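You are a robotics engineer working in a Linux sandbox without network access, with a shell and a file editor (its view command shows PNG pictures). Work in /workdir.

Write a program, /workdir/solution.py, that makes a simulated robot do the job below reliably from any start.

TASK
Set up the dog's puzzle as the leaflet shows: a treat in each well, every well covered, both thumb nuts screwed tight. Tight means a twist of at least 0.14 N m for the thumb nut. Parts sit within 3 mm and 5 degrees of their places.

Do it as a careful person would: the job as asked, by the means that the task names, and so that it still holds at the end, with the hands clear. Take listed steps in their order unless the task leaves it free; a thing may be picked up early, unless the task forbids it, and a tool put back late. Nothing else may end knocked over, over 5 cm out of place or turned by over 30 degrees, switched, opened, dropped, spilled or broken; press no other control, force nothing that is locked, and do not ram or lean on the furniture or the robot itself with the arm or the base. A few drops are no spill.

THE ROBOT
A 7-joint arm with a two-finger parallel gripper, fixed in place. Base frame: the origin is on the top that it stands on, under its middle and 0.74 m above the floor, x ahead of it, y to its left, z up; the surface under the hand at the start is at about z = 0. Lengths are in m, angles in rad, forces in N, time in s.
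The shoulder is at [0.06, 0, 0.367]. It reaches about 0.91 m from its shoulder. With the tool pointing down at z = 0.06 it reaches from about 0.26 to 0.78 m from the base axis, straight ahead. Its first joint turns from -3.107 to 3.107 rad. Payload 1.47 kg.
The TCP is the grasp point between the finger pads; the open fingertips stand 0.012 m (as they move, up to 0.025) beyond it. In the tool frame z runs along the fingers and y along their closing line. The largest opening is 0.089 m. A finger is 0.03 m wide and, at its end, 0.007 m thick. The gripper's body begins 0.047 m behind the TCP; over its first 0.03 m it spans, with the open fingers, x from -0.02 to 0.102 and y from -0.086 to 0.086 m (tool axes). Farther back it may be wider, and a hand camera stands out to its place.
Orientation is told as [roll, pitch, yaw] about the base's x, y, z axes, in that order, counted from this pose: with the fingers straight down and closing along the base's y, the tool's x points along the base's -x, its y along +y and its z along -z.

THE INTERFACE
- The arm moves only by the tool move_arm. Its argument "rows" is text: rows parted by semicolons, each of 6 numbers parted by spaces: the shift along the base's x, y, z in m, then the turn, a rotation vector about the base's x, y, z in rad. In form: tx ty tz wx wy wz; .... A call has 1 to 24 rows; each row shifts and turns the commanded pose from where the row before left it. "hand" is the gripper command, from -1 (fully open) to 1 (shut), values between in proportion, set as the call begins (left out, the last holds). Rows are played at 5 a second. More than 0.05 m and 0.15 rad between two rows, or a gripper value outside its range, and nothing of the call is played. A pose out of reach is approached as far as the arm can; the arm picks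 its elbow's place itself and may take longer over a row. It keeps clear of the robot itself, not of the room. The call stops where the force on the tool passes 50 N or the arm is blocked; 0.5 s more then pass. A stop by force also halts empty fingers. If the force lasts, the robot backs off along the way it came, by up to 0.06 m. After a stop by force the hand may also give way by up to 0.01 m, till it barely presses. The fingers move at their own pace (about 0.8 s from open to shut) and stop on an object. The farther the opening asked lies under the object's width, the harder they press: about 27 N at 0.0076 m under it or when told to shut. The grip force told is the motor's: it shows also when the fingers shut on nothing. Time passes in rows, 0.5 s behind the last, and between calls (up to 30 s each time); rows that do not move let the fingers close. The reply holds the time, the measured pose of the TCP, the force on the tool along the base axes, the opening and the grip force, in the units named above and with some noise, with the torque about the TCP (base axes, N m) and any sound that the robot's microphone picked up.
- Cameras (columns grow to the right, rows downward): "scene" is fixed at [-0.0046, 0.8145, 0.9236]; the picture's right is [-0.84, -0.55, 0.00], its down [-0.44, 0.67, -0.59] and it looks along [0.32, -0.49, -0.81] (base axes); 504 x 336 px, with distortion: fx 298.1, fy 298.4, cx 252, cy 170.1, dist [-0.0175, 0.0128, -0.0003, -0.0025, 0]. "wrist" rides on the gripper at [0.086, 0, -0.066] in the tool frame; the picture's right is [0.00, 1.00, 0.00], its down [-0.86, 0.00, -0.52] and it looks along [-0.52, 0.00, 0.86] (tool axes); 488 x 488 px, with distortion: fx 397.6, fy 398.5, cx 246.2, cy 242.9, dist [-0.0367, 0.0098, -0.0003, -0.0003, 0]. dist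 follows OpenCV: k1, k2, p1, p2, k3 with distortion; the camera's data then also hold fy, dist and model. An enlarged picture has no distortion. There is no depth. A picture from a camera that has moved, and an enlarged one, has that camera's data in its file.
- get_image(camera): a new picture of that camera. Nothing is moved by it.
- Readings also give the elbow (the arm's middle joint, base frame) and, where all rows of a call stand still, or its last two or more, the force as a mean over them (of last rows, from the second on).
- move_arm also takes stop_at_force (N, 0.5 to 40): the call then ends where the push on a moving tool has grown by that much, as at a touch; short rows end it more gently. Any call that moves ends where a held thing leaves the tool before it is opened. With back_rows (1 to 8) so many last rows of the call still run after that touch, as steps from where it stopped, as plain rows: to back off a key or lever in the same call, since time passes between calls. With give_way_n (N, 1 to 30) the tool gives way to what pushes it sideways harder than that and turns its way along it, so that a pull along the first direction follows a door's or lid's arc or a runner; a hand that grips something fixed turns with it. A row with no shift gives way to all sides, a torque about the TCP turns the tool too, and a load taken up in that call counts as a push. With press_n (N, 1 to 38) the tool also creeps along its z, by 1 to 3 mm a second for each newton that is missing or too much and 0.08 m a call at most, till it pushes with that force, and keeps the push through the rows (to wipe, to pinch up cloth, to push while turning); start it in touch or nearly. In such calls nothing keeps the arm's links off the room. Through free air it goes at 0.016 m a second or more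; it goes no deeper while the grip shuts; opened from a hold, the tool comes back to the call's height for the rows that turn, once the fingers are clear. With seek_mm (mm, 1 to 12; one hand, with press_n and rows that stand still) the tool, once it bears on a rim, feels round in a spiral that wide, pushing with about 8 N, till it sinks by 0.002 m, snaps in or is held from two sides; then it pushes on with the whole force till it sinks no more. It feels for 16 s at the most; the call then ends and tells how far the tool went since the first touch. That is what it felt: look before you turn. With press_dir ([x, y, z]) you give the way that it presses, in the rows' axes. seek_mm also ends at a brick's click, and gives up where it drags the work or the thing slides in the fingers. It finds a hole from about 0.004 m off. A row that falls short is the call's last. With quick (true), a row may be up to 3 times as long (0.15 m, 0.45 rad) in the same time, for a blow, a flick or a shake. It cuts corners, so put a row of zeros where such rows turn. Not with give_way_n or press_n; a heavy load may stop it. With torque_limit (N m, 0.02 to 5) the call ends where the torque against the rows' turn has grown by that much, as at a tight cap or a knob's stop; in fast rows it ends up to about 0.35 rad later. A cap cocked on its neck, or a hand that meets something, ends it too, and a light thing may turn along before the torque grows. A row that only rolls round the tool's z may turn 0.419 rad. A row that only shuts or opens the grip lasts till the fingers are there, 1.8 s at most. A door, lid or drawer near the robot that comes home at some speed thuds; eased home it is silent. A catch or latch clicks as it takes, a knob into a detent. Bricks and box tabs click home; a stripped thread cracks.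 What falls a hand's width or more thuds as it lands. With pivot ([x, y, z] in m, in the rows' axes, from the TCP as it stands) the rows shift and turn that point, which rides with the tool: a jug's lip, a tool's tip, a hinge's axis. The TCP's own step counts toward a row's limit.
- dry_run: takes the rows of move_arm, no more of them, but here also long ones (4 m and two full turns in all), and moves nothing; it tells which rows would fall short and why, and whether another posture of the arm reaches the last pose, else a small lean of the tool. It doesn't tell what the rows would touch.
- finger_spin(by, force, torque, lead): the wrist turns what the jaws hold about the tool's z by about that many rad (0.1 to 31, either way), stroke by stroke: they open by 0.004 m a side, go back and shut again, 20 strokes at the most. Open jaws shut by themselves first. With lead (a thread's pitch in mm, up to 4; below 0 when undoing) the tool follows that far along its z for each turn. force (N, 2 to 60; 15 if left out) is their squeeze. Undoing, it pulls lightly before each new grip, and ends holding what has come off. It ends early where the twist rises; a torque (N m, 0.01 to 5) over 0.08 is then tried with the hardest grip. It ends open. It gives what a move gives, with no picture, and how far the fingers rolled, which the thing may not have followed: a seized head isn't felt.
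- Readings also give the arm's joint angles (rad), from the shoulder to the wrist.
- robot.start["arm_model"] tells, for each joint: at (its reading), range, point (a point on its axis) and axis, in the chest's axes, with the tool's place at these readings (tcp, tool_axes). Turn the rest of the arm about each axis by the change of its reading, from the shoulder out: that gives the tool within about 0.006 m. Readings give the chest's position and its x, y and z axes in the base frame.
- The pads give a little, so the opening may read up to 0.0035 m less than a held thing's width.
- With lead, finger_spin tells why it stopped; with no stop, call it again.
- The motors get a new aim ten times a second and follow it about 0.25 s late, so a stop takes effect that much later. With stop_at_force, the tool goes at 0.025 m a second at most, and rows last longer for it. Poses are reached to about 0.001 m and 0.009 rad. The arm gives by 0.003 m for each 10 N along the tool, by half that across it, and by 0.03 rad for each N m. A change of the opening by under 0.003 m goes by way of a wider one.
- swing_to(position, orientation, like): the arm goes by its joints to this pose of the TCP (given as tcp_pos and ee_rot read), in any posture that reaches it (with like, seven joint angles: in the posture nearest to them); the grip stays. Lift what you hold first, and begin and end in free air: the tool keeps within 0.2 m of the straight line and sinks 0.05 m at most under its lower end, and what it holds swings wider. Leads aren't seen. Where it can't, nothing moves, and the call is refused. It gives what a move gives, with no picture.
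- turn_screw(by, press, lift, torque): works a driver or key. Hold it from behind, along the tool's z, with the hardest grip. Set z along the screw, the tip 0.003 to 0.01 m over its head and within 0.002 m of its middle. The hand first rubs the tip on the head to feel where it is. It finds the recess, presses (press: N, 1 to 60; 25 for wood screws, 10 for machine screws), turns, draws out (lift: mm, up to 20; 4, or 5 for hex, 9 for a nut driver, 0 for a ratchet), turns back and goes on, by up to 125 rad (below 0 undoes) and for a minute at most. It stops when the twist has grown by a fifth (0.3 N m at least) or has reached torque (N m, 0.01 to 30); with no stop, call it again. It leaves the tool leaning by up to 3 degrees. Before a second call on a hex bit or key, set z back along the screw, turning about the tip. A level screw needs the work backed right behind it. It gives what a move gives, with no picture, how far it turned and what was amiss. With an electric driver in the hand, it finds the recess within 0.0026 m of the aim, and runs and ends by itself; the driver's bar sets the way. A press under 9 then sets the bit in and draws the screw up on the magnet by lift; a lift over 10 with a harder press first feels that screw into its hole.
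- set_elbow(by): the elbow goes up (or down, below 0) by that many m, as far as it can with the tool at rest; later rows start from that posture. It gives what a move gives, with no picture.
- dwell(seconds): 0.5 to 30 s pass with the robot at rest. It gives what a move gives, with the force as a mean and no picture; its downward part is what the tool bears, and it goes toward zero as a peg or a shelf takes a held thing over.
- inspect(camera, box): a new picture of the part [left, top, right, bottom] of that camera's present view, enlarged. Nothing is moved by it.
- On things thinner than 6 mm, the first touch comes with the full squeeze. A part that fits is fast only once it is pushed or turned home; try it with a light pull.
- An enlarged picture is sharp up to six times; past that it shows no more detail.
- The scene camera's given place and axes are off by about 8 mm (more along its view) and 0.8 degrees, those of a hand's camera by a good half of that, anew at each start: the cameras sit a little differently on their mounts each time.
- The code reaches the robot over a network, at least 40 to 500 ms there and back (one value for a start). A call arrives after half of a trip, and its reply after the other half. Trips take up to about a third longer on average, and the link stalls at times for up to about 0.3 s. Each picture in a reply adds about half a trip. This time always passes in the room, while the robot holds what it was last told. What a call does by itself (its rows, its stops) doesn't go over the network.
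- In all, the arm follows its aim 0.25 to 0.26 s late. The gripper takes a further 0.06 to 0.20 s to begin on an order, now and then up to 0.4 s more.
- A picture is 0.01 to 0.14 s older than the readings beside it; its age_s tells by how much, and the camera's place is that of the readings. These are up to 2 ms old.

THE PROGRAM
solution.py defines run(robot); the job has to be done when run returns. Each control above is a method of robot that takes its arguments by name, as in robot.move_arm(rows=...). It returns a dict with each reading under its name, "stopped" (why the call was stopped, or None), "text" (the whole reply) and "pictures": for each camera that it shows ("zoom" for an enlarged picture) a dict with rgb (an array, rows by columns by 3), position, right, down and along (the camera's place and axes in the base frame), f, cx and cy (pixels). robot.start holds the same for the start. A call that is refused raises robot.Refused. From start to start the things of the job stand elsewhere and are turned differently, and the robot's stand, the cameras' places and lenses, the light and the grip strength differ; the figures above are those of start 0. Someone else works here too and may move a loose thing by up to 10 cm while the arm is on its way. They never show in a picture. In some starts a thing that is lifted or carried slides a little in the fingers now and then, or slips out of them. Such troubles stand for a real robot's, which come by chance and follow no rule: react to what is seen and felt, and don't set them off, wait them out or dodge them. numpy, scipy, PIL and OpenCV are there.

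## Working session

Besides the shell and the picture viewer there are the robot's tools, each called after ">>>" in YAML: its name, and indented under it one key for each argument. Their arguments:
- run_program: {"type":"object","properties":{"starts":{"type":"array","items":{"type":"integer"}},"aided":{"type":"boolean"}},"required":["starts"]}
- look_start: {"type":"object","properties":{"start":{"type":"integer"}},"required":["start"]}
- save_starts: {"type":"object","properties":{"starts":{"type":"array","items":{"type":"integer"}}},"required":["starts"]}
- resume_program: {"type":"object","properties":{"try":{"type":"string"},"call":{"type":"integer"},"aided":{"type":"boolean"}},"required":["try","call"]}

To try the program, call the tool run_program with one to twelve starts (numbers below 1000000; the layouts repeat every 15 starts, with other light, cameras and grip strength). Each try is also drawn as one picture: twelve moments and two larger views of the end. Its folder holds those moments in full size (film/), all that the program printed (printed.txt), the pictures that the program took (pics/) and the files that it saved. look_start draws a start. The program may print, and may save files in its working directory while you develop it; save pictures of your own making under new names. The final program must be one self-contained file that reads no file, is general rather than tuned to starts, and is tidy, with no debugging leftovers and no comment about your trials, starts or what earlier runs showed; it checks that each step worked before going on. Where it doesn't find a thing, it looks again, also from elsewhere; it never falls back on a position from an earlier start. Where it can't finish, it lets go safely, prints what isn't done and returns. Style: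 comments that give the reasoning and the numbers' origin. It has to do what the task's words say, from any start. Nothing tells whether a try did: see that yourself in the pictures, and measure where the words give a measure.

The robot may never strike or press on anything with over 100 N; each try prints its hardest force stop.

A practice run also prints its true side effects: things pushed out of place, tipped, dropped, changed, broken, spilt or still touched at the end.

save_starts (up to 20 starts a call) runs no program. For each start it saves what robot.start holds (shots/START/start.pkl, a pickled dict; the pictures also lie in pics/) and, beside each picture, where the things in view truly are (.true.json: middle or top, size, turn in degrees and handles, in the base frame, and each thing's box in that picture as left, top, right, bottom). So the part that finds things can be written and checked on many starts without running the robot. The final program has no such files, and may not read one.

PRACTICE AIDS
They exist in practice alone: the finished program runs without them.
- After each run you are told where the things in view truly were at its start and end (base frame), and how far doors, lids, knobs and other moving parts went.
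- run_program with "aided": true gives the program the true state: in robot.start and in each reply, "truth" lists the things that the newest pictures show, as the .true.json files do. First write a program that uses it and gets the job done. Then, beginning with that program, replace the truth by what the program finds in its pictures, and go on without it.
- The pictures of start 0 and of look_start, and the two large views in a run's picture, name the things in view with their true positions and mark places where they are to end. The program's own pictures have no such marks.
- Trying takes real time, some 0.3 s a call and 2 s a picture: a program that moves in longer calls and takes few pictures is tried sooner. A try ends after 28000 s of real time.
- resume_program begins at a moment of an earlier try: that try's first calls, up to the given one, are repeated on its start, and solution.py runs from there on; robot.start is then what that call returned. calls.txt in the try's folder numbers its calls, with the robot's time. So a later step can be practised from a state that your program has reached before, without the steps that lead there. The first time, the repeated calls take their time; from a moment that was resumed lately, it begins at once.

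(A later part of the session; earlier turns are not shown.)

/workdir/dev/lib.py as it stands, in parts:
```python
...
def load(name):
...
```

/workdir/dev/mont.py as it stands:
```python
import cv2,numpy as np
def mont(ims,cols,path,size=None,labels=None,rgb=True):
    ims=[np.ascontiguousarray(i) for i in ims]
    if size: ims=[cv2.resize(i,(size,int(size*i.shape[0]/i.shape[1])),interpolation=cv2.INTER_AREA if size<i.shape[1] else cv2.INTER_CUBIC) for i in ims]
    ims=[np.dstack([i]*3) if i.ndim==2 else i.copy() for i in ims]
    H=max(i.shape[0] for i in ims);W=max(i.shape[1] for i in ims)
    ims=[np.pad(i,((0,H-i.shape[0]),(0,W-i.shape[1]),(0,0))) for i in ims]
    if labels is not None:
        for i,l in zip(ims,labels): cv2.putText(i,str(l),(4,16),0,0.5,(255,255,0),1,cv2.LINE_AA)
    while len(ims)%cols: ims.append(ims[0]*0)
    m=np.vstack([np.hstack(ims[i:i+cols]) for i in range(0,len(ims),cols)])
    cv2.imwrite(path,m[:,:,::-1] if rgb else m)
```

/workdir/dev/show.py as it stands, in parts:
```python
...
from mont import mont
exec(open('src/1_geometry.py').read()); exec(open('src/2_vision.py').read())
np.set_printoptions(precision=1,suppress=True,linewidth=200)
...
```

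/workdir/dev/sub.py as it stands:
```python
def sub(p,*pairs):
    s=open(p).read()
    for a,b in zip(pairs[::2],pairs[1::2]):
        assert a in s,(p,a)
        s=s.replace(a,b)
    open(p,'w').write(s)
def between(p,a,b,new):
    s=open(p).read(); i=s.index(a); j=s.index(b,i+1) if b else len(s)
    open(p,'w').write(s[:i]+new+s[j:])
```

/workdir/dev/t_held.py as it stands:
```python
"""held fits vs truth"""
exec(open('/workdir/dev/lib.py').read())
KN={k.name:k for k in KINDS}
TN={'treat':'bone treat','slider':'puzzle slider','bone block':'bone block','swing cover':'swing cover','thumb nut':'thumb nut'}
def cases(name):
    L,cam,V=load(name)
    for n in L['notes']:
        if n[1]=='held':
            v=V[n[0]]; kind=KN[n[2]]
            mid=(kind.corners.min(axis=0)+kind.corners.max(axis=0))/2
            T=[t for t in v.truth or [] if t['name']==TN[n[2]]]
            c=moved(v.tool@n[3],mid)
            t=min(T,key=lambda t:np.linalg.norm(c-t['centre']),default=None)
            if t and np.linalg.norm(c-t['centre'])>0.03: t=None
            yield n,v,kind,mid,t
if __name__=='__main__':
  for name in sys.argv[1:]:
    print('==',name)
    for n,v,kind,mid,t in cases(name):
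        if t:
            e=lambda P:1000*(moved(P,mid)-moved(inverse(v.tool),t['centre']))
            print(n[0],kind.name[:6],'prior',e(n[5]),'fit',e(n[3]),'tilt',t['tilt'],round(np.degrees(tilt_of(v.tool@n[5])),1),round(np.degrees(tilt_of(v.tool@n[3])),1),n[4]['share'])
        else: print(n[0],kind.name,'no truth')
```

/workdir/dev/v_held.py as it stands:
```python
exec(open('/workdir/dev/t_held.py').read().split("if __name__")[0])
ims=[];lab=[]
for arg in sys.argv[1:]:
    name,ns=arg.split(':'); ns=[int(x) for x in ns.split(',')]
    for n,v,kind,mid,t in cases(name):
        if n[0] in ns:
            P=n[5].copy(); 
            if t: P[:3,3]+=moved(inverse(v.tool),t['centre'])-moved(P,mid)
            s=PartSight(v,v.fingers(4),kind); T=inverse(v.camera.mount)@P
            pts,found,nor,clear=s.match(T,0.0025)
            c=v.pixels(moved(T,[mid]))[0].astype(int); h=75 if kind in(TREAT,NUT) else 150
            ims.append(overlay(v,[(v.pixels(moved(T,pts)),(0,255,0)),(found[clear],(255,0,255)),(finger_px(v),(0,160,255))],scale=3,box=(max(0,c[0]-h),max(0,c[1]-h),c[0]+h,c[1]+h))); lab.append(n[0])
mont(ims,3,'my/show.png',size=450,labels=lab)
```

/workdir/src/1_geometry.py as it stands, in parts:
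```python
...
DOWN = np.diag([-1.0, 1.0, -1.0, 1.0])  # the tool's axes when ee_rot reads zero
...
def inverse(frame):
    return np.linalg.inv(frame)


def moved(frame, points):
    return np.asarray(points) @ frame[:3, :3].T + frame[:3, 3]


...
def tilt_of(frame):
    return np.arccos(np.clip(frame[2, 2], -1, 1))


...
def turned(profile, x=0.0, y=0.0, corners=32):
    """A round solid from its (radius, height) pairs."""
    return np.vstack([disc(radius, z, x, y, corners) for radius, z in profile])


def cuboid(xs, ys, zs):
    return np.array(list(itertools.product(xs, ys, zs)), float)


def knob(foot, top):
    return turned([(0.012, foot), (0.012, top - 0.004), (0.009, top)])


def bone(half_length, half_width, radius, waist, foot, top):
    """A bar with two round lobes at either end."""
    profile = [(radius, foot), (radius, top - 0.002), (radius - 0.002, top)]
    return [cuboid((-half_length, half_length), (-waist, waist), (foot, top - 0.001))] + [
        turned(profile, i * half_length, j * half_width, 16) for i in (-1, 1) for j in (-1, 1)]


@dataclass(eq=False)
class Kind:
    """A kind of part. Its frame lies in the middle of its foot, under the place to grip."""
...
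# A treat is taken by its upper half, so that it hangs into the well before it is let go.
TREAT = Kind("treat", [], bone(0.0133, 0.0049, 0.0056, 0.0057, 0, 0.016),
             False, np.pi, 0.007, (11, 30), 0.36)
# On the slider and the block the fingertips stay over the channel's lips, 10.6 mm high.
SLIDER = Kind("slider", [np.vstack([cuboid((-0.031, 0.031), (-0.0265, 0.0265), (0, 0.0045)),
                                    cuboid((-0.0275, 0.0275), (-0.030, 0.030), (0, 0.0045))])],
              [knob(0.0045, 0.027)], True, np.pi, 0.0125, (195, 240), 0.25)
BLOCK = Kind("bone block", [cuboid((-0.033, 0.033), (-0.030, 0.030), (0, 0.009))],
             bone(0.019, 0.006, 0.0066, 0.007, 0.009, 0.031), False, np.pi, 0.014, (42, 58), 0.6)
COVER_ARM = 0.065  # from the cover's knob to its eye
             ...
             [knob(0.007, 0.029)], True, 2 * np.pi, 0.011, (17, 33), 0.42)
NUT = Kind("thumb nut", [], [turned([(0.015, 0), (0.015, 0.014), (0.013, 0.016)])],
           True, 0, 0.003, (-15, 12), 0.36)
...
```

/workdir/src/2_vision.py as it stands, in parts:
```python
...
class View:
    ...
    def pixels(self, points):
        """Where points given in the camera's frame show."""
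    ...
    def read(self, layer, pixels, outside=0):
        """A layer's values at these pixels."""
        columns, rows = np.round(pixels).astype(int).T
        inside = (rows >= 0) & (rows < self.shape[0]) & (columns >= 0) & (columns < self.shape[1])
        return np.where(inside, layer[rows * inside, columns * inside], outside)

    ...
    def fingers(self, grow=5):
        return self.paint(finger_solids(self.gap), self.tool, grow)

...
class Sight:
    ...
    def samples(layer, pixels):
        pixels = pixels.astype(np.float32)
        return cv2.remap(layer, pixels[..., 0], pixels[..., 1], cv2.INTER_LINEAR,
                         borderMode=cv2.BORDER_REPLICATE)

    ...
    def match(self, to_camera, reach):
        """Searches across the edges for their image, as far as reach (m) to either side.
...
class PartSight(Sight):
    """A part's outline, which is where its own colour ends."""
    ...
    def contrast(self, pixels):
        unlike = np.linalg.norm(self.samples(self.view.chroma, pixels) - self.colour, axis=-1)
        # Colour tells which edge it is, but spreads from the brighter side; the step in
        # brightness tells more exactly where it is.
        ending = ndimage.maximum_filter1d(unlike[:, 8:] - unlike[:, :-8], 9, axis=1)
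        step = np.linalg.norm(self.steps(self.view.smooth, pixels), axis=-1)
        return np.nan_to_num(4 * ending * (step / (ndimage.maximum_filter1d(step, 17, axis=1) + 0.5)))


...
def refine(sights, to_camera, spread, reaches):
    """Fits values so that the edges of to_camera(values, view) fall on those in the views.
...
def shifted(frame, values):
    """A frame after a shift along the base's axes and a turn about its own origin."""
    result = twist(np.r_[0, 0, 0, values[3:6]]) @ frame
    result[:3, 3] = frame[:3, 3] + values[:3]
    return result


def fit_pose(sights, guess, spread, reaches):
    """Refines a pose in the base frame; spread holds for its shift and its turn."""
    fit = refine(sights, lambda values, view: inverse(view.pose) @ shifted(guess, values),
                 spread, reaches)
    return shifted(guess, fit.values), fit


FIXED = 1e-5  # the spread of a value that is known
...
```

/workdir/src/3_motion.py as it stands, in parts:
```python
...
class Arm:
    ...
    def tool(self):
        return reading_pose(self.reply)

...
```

View /workdir/my/show.png

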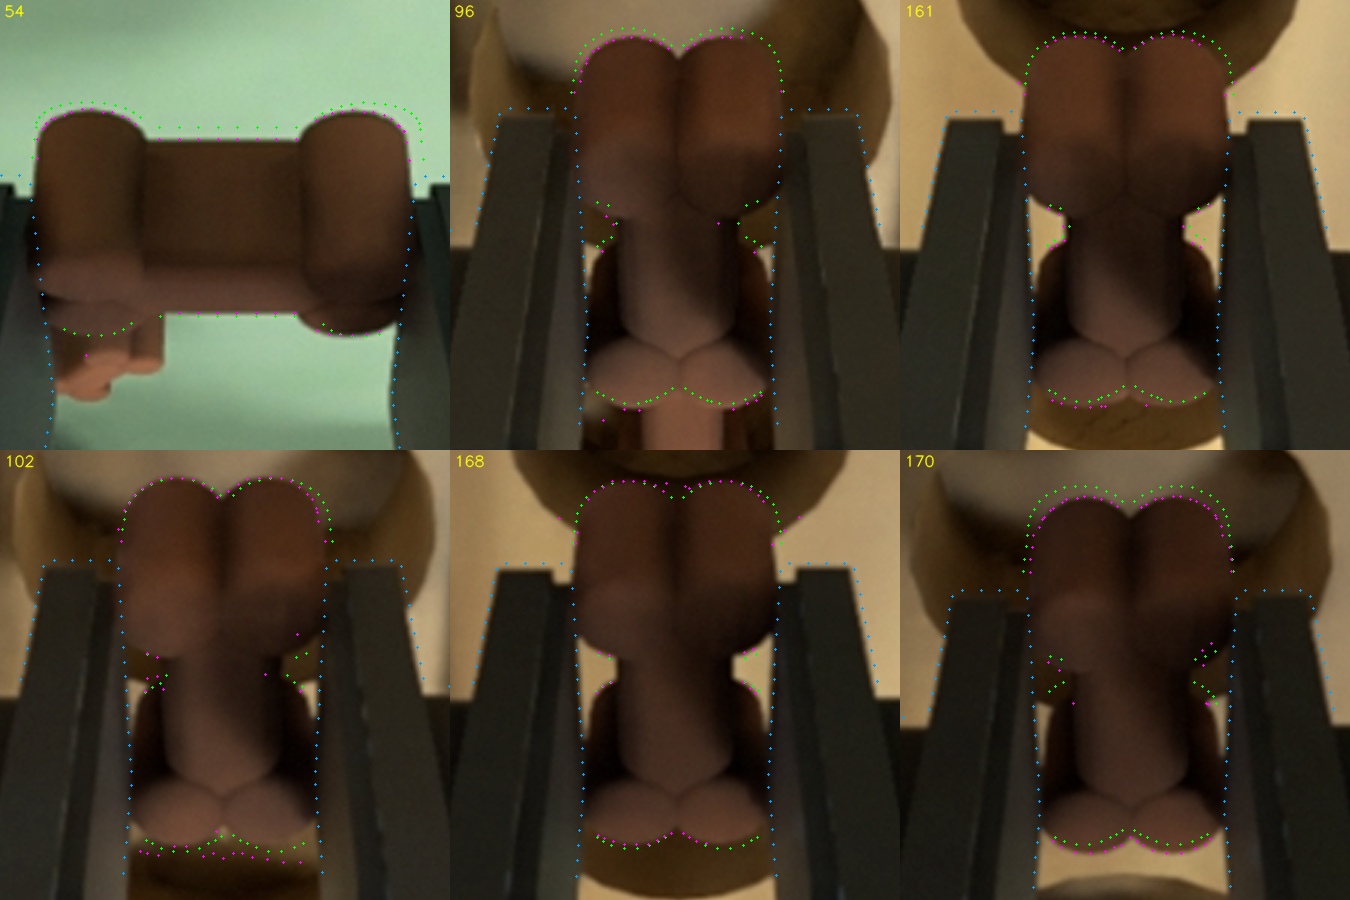

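```bash
cd /workdir && cat > dev/ba2.py <<'EOF'
exec(open('/workdir/dev/t_held.py').read().split("if __name__")[0])
from scipy.optimize import least_squares
import pickle as pk, os
def barrel(r,foot,top,c,c2,x=0,y=0,n=32): return turned([(r-c2,foot),(r,foot+c2),(r,top-c),(r-c,top)],x,y,n)
def m_treat(p):
    hl,hw,r,waist,top,wf,wt,c,c2=p/1000
    return [cuboid((-hl,hl),(-waist,waist),(wf,wt))]+[barrel(r,0,top,c,c2,i*hl,j*hw,16) for i in(-1,1) for j in (-1,1)]
def m_slider(p):
    a,b,a2,b2,t,r,top,c,rt=p/1000
    return [np.vstack([cuboid((-a,a),(-b2,b2),(0,t)),cuboid((-a2,a2),(-b,b),(0,t))]),turned([(r,t),(r,top-c),(rt,top)])]
def m_block(p):
    a,b,t,hl,hw,r,waist,top,ca=p/1000
    return [np.vstack([cuboid((-a,a),(-b+ca,b-ca),(0,t)),cuboid((-a+ca,a-ca),(-b,b),(0,t))])]+bone(hl,hw,r,waist,t,top)
def m_cover(p):
    R,t,re,w,r,top,c,rt=p/1000
    return [turned([(R,0),(R,t)]),turned([(re,0),(re,t)],0.065),cuboid((0.025,0.058),(-w,w),(0,t)),turned([(r,t),(r,top-c),(rt,top)])]
def m_nut(p):
    r,top,c,c2=p/1000
    return [barrel(r,0,top,c,c2)]
MODELS={'treat':(m_treat,[13.3,4.9,5.6,5.7,16,0.3,15,2,0.5]),'slider':(m_slider,[31,30,27.5,26.5,4.5,12,27,4,9]),
 'bone block':(m_block,[33,30,9,19,6,6.6,7,31,0.5]),'swing cover':(m_cover,[30,7,15,11,12,29,4,9]),'thumb nut':(m_nut,[15,16,2,0.3])}
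def solve(name,runs):
    kind=KN[name]; f,p0=MODELS[name]; p0=np.array(p0,float); obs=[]
    for run in runs:
        L,cam,V=load(run); k=0
        for n in L['notes']:
            if n[1]=='held' and n[2]==name and n[4]['share']>0.38: obs.append([V[n[0]],V[n[0]].tool@n[3],np.array([.001,.001,.0007,.01,.01,.03]),None])
            if n[1]=='measure' and n[2]==name and max(x['share'] for x in n[4])>0.7 and k<8: k+=1; obs.append([V[n[0]],n[3],np.array([.002,.002,.0003,1e-4,1e-4,.03]),None])
    obs=obs[:60]
    print(name,len(obs)); p=p0.copy()
    for it in range(5):
        kind.solids=f(p); rowsJ=[]; H=np.diag(np.full(len(p),1/1.0**2)); g=H@(p-p0); sh=[]
        for o in obs:
            v,P,spread,_=o
            s=PartSight(v,v.fingers(4),kind); P2,fit=fit_pose([s],P,spread,(0.002,0.001)); sh.append(fit.share)
            T=inverse(v.pose)@P2; pts,found,nor,clear=s.match(T,0.0015)
            if clear.sum()<10: continue
            pts,found,nor=pts[clear],found[clear],nor[clear]
            def sd(q,P3):   # signed distance of found pixels to the union outline
                T=inverse(v.pose)@P3
                hulls=[cv2.convexHull(v.pixels(moved(T,so)).astype(np.float32)) for so in f(q)]
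                return -np.max([[cv2.pointPolygonTest(h,(float(a),float(b)),True) for a,b in found] for h in hulls],axis=0)
            e=sd(p,P2); w=1/(1+(e/0.8)**2)/4
            Js=np.array([(sd(p+0.05*u,P2)-e)/0.05 for u in np.eye(len(p))]).T
            Jp=np.array([(sd(p,shifted(P2,u*1e-4))-e)/1e-4 for u in np.eye(6)]).T
            A=(Jp.T*w)@Jp+np.diag(spread**-2); B=(Js.T*w)@Jp; gp=(Jp.T*w)@e+fit.values/spread**2
            H+=(Js.T*w)@Js-B@np.linalg.solve(A,B.T); g+=(Js.T*w)@e-B@np.linalg.solve(A,gp)
        p=p-np.linalg.solve(H,g); p=np.maximum(p,0.05)
        print(np.round(p,2).tolist(),round(np.mean(sh),3),round(np.min(sh),2))
    print('sd',np.sqrt(np.diag(np.linalg.inv(H))).round(2).tolist())
for name in sys.argv[1].split(','): solve(name,sys.argv[2:])
EOF
(python3 dev/ba2.py treat,"thumb nut" 022_start11 022_start5 022_start1 > my/ba_a.txt &  python3 dev/ba2.py slider,"bone block","swing cover" 022_start11 022_start1 022_start12 020 021 > my/ba_b.txt; wait); cat my/ba_a.txt my/ba_b.txt
```

```text
slider 60
[30.91, 29.91, 27.28, 26.82, 4.8, 12.51, 26.46, 3.62, 9.35] 0.904 0.77
[30.89, 29.9, 27.18, 26.94, 4.85, 12.89, 26.47, 3.88, 9.27] 0.919 0.8
[30.89, 29.89, 27.14, 26.99, 4.86, 12.49, 26.7, 3.59, 8.99] 0.922 0.8
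[30.9, 29.9, 27.12, 27.01, 4.85, 12.5, 26.76, 3.65, 8.91] 0.925 0.8
[30.9, 29.9, 27.12, 27.01, 4.84, 12.43, 26.79, 3.6, 8.88] 0.924 0.8
sd [0.04, 0.05, 0.1, 0.09, 0.13, 0.49, 0.45, 0.63, 0.49]
bone block 15
[33.36, 30.04, 8.85, 18.84, 5.86, 7.0, 7.0, 30.52, 0.52] 0.966 0.76
[33.43, 30.04, 8.84, 18.7, 5.8, 7.17, 7.0, 30.44, 0.49] 0.977 0.84
[33.45, 30.04, 8.82, 18.62, 5.76, 7.33, 7.0, 30.3, 0.47] 0.977 0.84
[33.46, 30.04, 8.81, 18.62, 5.76, 7.37, 7.0, 30.26, 0.46] 0.976 0.84
[33.45, 30.04, 8.82, 18.57, 5.76, 7.38, 7.0, 30.28, 0.45] 0.978 0.84
sd [0.1, 0.08, 0.32, 0.52, 0.12, 0.25, 1.0, 0.44, 0.17]
swing cover 37
[29.94, 7.12, 15.12, 10.85, 12.42, 28.99, 3.69, 9.07] 0.967 0.77
[29.93, 7.15, 15.16, 10.8, 12.44, 29.14, 3.75, 8.87] 0.987 0.94
[29.92, 7.15, 15.18, 10.79, 12.45, 29.18, 3.76, 8.81] 0.988 0.96
[29.92, 7.15, 15.18, 10.79, 12.31, 29.22, 3.64, 8.77] 0.987 0.96
[29.92, 7.15, 15.18, 10.78, 12.23, 29.26, 3.6, 8.72] 0.988 0.94
sd [0.03, 0.13, 0.04, 0.04, 0.51, 0.47, 0.65, 0.52]
```

```bash
cd /workdir && cat my/ba_a.txt; python3 dev/ba2.py treat,"thumb nut" 022_start11 022_start5 022_start1 2>&1 | tail -20
```

```text
treat 57
[13.24, 4.69, 5.71, 5.78, 15.78, 0.8, 14.29, 1.86, 0.51] 0.798 0.49
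[13.21, 4.59, 5.76, 5.77, 15.78, 0.88, 14.23, 1.84, 0.57] 0.813 0.53
[13.19, 4.54, 5.8, 5.77, 15.81, 0.91, 14.14, 1.89, 0.6] 0.821 0.55
[13.19, 4.53, 5.81, 5.78, 15.82, 0.93, 14.03, 1.91, 0.61] 0.825 0.57
[13.19, 4.52, 5.81, 5.79, 15.83, 0.95, 13.92, 1.92, 0.62] 0.825 0.57
sd [0.04, 0.05, 0.05, 0.08, 0.28, 0.27, 0.32, 0.29, 0.22]
thumb nut 36
[14.94, 16.61, 2.78, 0.05] 0.959 0.46
[14.89, 16.71, 2.88, 0.05] 0.951 0.48
[14.88, 16.72, 2.88, 0.05] 0.952 0.46
[14.87, 16.74, 2.89, 0.05] 0.949 0.46
[14.87, 16.74, 2.89, 0.05] 0.951 0.46
sd [0.05, 0.31, 0.28, 0.26]
```

```bash
cd /workdir && python3 - <<'EOF'
exec(open('dev/sub.py').read())
G='src/1_geometry.py'
between(G,'def bone(','@dataclass(eq=False)\nclass Kind','''def bone(half_length, half_width, radius, waist, foot, top):
    """A bar with two round lobes at either end."""
    profile = [(radius - 0.0006, foot), (radius, foot + 0.0006), (radius, top - 0.002), (radius - 0.002, top)]
    return [cuboid((-half_length, half_length), (-waist, waist), (foot + 0.001, top - 0.0015))] + [
        turned(profile, i * half_length, j * half_width, 16) for i in (-1, 1) for j in (-1, 1)]


''')
sub(G,'bone(0.0133, 0.0049, 0.0056, 0.0057, 0, 0.016)','bone(0.0132, 0.0046, 0.0058, 0.0058, 0, 0.016)',
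'''cuboid((-0.031, 0.031), (-0.0265, 0.0265), (0, 0.0045)),
                                    cuboid((-0.0275, 0.0275), (-0.030, 0.030), (0, 0.0045))])],
              [knob(0.0045, 0.027)]''','''cuboid((-0.0309, 0.0309), (-0.027, 0.027), (0, 0.005)),
                                    cuboid((-0.0271, 0.0271), (-0.0299, 0.0299), (0, 0.005))])],
              [knob(0.005, 0.027)]''',
'''cuboid((-0.033, 0.033), (-0.030, 0.030), (0, 0.009))],
             bone(0.019, 0.006, 0.0066, 0.007, 0.009, 0.031)''','''cuboid((-0.0334, 0.0334), (-0.030, 0.030), (0, 0.009))],
             bone(0.0187, 0.0058, 0.0072, 0.007, 0.009, 0.0307)''')
EOF
python3 dev/v_held.py 022_start11:54,161,315,317,381,383
```

```text
(no output)
```

View /workdir/my/show.png

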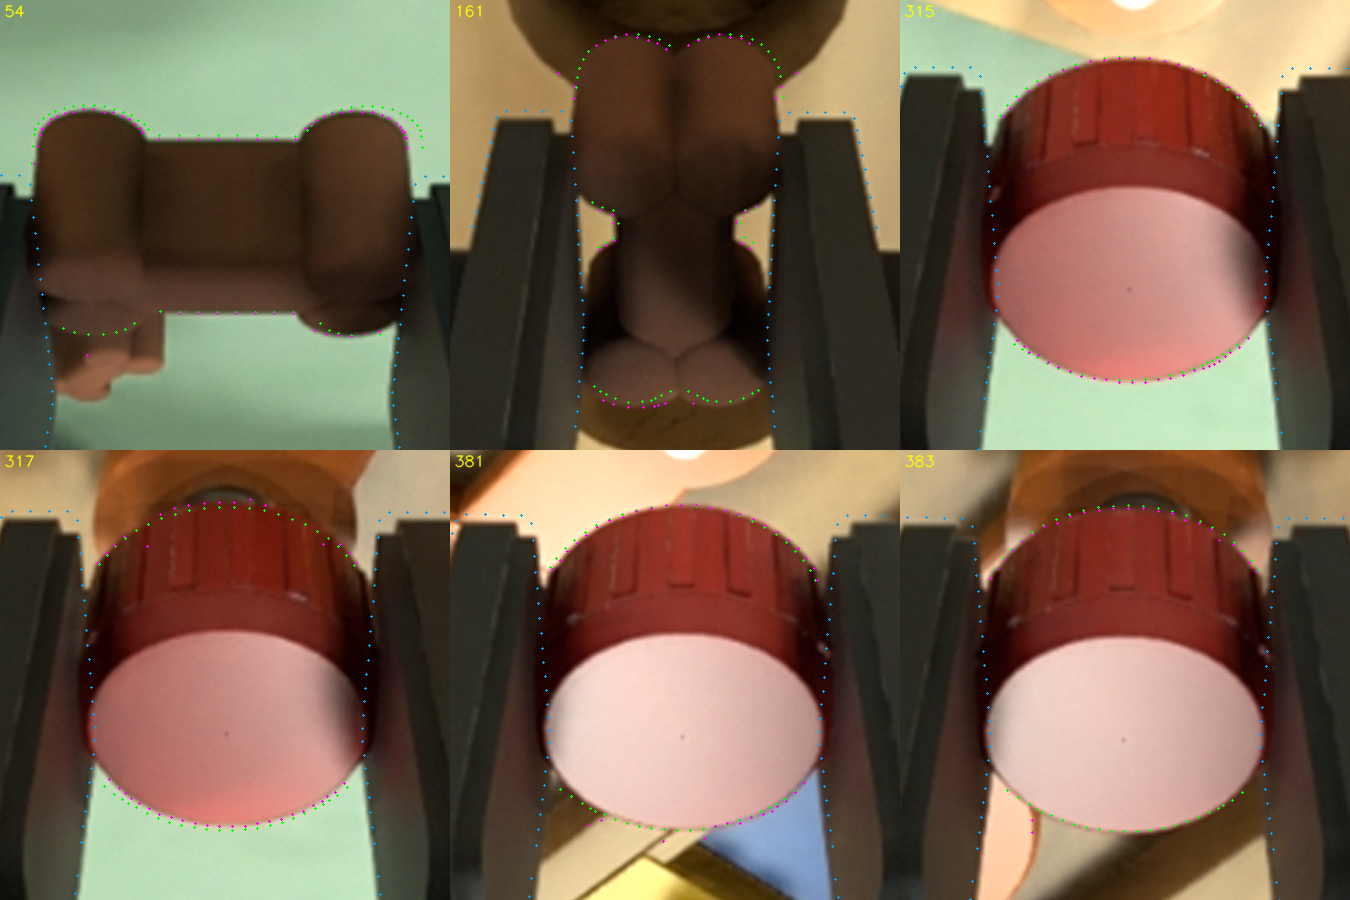

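```bash
cd /workdir && python3 - <<'EOF'
exec(open('dev/sub.py').read())
V='src/2_vision.py'
sub(V,'''        unlike = np.linalg.norm(self.samples(self.view.chroma, pixels) - self.colour, axis=-1)
        # Colour tells which edge it is, but spreads from the brighter side; the step in
        # brightness tells more exactly where it is.
        ending = ndimage.maximum_filter1d(unlike[:, 8:] - unlike[:, :-8], 9, axis=1)
''','''        offsets = self.samples(self.view.chroma, pixels) - self.colour
        # Glare draws the part's colour towards white, so that way is also left out once.
        paler = 1 / 3 - self.colour
        glare = np.clip(offsets @ paler / (paler @ paler), 0, 1)[..., None] * paler
        unlike = np.linalg.norm([offsets, offsets - glare], axis=-1)
        # Colour tells which edge it is, but spreads from the brighter side; the step in
        # brightness tells more exactly where it is.
        ending = ndimage.maximum_filter1d((unlike[..., 8:] - unlike[..., :-8]).max(axis=0), 9, axis=1)
''')
sub('src/1_geometry.py','(0.015, 0.014), (0.013, 0.016)','(0.015, 0.013), (0.0125, 0.0162)')
EOF
cat > dev/t_held2.py <<'EOF'
exec(open('/workdir/dev/t_held.py').read().split("if __name__")[0])
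import collections
res=collections.defaultdict(list)
SP={'old':[0.004,0.0005,0.0003,0.005,0.08,0.1],'new':[0.0007,0.0005,0.004,0.005,0.02,0.05],'free':[0.004,0.0005,0.004,0.01,0.2,0.1]}
for name in sys.argv[1:]:
    L=pickle.load(open(sorted(glob.glob(f'runs/{name}*'),key=len)[0]+'/log.pkl','rb'))
    closed=[n[0] for n in L['notes'] if n[1]=='closed']; first={}
    for n,v,kind,mid,t in cases(name):
        c=max(x for x in closed if x<n[0]); P0=first.setdefault(c,n[5])
        if not t: continue
        lean=abs(np.degrees(tilt_of(DOWN@P0)))
        out=[]
        for key,sp in SP.items():
            sp=list(sp); 
            if not kind.symmetry: sp[5]=FIXED
            s=PartSight(v,v.fingers(4),kind); tc=inverse(v.camera.mount)
            fit=refine([s],lambda values,_:tc@shifted(P0,values),sp,(0.005,0.0025,0.001,0.0006))
            P=shifted(P0,fit.values); e=1000*(moved(P,mid)-moved(inverse(v.tool),t['centre']))
            res[kind.name,key].append([*e,np.degrees(tilt_of(v.tool@P))-t['tilt'],fit.share,fit.misfit]); out.append((key,e,round(fit.share,2),round(fit.misfit,2)))
        if abs(out[1][1]).max()>1.5 or out[1][2]<0.6: print(name,n[0],kind.name,round(lean),*out)
np.set_printoptions(precision=2)
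for k,r in sorted(res.items()):
    r=np.array(r); print(k,len(r),'mean',r.mean(0),'sd',r.std(0)[:4],'min share',r[:,4].min().round(2))
EOF
python3 dev/t_held2.py 022_start11 022_start5 022_start1 022_start12 | cut -c1-220
```

```text
022_start11 96 treat 0 ('old', array([-0.4,  0.1, -0.5]), np.float64(0.56), np.float64(1.04)) ('new', array([-0.3,  0.1, -0.6]), np.float64(0.58), np.float64(1.02)) ('free', array([-0.7,  0.1, -0.1]), np.float64(0.57), n
022_start11 120 treat 0 ('old', array([-0.1,  0.2, -0.1]), np.float64(0.56), np.float64(1.03)) ('new', array([ 0.2,  0.2, -0.4]), np.float64(0.58), np.float64(1.02)) ('free', array([-0.4,  0.2,  0.3]), np.float64(0.58), 
022_start5 102 treat 0 ('old', array([ 0.4, -0.4, -0.6]), np.float64(0.78), np.float64(0.71)) ('new', array([ 0.5, -0.5, -0.6]), np.float64(0.59), np.float64(1.06)) ('free', array([ 0.5, -0.4, -0.7]), np.float64(0.78), n
022_start5 281 treat 34 ('old', array([-1.2,  0.1, -2.2]), np.float64(0.77), np.float64(0.7)) ('new', array([-1.6,  0.1,  2.6]), np.float64(0.98), np.float64(0.41)) ('free', array([-2.3,  0.1,  3.4]), np.float64(1.0), np
022_start5 373 slider 0 ('old', array([-0.3, -0.3,  0.4]), np.float64(0.8), np.float64(0.59)) ('new', array([-0.8, -0.4,  1.6]), np.float64(0.97), np.float64(0.29)) ('free', array([-0.9, -0.4,  1.6]), np.float64(0.96), n
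022_start1 53 treat 0 ('old', array([-0.4, -0. ,  0.3]), np.float64(0.62), np.float64(0.95)) ('new', array([-0.8,  0. ,  0.7]), np.float64(0.59), np.float64(1.03)) ('free', array([-1.4,  0. ,  1.5]), np.float64(0.62), np
022_start1 221 bone block 0 ('old', array([-1.7, -0. , -0.3]), np.float64(0.98), np.float64(0.36)) ('new', array([-1.8, -0. , -0.1]), np.float64(0.98), np.float64(0.33)) ('free', array([-1.8, -0. , -0. ]), np.float64(0.9
022_start12 83 treat 0 ('old', array([-0.9,  0.5, -0.1]), np.float64(0.56), np.float64(1.07)) ('new', array([-0.7,  0.5, -0.3]), np.float64(0.53), np.float64(1.17)) ('free', array([-1.2,  0.5,  0.2]), np.float64(0.54), n
('bone block', 'free') 5 mean [-1.21  0.07 -0.06  0.38  0.99  0.25] sd [0.34 0.33 0.39 0.65] min share 0.97
('bone block', 'new') 5 mean [-1.16  0.06 -0.11  0.26  0.99  0.26] sd [0.34 0.33 0.39 0.5 ] min share 0.97
('bone block', 'old') 5 mean [-1.18  0.07 -0.1   0.38  0.99  0.26] sd [0.26 0.33 0.38 0.64] min share 0.97
('slider', 'free') 66 mean [-0.33  0.16  0.23  0.22  0.92  0.37] sd [0.47 0.34 0.56 0.71] min share 0.8
('slider', 'new') 66 mean [-0.32  0.16  0.17 -0.02  0.93  0.39] sd [0.45 0.35 0.51 0.45] min share 0.82
('slider', 'old') 66 mean [-0.28  0.15  0.11 -0.03  0.92  0.41] sd [0.41 0.35 0.36 0.62] min share 0.8
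('swing cover', 'free') 10 mean [-0.09 -0.07  0.03  0.66  0.96  0.43] sd [0.35 0.39 0.35 1.07] min share 0.87
('swing cover', 'new') 10 mean [-0.09 -0.12  0.09  0.19  0.94  0.46] sd [0.2  0.4  0.39 0.36] min share 0.83
('swing cover', 'old') 10 mean [-0.06 -0.11  0.06  0.3   0.95  0.44] sd [0.26 0.4  0.37 0.85] min share 0.84
('thumb nut', 'free') 24 mean [ 0.02  0.08 -0.04  0.56  0.97  0.21] sd [0.45 0.28 0.38 0.48] min share 0.78
('thumb nut', 'new') 24 mean [ 0.08  0.08 -0.09  0.24  0.97  0.24] sd [0.39 0.28 0.38 0.1 ] min share 0.76
('thumb nut', 'old') 24 mean [ 0.07  0.08 -0.09  0.76  0.98  0.22] sd [0.42 0.28 0.31 0.52] min share 0.78
('treat', 'free') 45 mean [-1.2   0.07  0.95  1.43  0.79  0.63] sd [0.7  0.33 0.9  1.94] min share 0.54
('treat', 'new') 45 mean [-0.44  0.08  0.09  0.13  0.77  0.73] sd [0.48 0.35 0.61 0.35] min share 0.53
('treat', 'old') 45 mean [-0.16  0.09 -0.36  0.94  0.75  0.75] sd [0.74 0.35 0.9  1.83] min share 0.56
```

```bash
cd /workdir && for s in 1 11; do python3 dev/show.py 022_start$s 0 405 -k=lowered,slid,fitted,setback | grep -v 'treat in' | cut -c1-80; done; python3 dev/show.py 022_start1 -k=spin | awk '{print $3,$4,$5,$6,$7,$8,$9}' | tr '\n' ';'
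```

```text
161 lowered [ 0.2 -0.   0.6] [0.3 0.7 -0.6] stopped in row 15: the force on the 
164 slid [-0.3 -1.   0. ] [-1.5 0.2 1.8] None
167 fitted left slider [-0.3  0.  -0. ][-0.  -0.  -0.3] s1.0/m0.21
184 lowered [-0.3 -0.3  0.9] [-0.8 -0.4 0.5] stopped in row 14: the force on the
187 slid [-0.1  0.9  0.6] [-0.3 -0.4 0] None
190 fitted right slider [0.8 0.  0. ][0.  0.  0.1] s1.0/m0.14
225 lowered [ 0.5 -0.3  1.1] [-0.4 0.1 1] stopped in row 15: the force on the to
228 fitted bone block [0. 0. 0.][0.  0.  0.4] s1.0/m0.28
262 lowered [0.2 0.3 0.6] [0.4 0.7 0.2] stopped in row 23: the force on the tool
265 fitted left swing cover [-0.6 -0.2  0. ][ 0.  -0.   0.1] s1.0/m0.41
284 lowered [0.4 0.2 1.9] [-0.7 0.3 0.6] stopped in row 22: the force on the too
287 fitted right swing cover [-0.5 -0.9  0. ][-0.  -0.   0.3] s0.99/m0.4
306 lowered [0.7 0.2 7.2] [1.5 -1 -2.1] stopped in row 6: the force on the tool 
352 fitted left thumb nut [-1.9  0.3  0. ][-0. -0. -0.] s0.96/m0.41
405 setback no grip was found to fit the thumb nut in
185 lowered [ 0.4 -0.  11.1] [0.3 -0.4 -0.4] stopped in row 4: the force on the 
193 lowered [ 0.4 -0.1  0.4] [0 0 0.9] stopped in row 17: the force on the tool 
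196 slid [-0.1 -0.4  0.2] [0 1.8 -0.3] None
199 fitted left slider [-1.4  0.   0. ][-0. -0. -0.] s1.0/m0.23
216 lowered [0.6 0.1 0.5] [-0.6 0.1 1] stopped in row 15: the force on the tool 
219 slid [-0.1  1.3 -0.1] [0.2 -0.2 0.1] None
222 fitted right slider [ 0.2 -0.  -0. ][-0.  -0.  -0.3] s1.0/m0.11
239 lowered [-0.1  0.1  0.9] [-0.6 -0.2 0.3] stopped in row 16: the force on the
242 fitted bone block [ 0.1 -0.  -0. ][-0.  -0.  -0.5] s1.0/m0.04
278 lowered [-0.1  0.1  1.6] [0.2 -0.2 -0.4] stopped in row 22: the force on the
281 fitted left swing cover [-0.6 -0.   0. ][-0.  -0.  -0.6] s0.99/m0.48
298 lowered [ 0.1 -0.9  0.6] [-0.1 -0.6 0.6] stopped in row 24: the force on the
301 fitted right swing cover [-0.3 -0.4  0. ][0.  0.  0.6] s0.96/m0.45
319 lowered [ 0.1 -0.1  6.9] [1.4 -0.2 -3.4] stopped in row 6: the force on the 
365 fitted left thumb nut [ 0.7 -0.8  0.8][ 0.  0. -0.] s0.97/m0.49
385 lowered [-0.4  0.4  9. ] [0.7 0 -0.4] stopped in row 5: the force on the too
2.793 2 -1.402 [ 0.2 -0.2 9.1];2.793 2 -1.401 [-0.7 -1.1 7.4] None;2.793 2 -1.395 [-0.8 -1.2 6.4] None;2.793 2 -1.401 [-0.6 -1. 6.2] None;2.793 2 -1.399 [-0.7 -1.3 5.3] None;2.793 2 -1.4 [-1.2 -1.5 5.1] None;2.793 2 -1.395 [-0.9 -1.2 4.2] None;2.793 2 -1.397 [-1.1 -1.7 3.4] None;2.793 2 -1.394 [-1. -1.2 3.3] None;2.793 2 -1.404 [-0.8 -0.8 2.2] None;2.793 2 -1.394 [-1.1 -1.3 1.9] None;2.793 2 -1.393 [-0.9 -1.4 0.8] None;2.793 2 -1.405 [-0.7 -0.8 0.7] None;2.793 2 -1.395 [-0.9 -0.9 0.2] None;1.117 3 -0.05496 [-0.8 -1.1 -0.3] the;
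```

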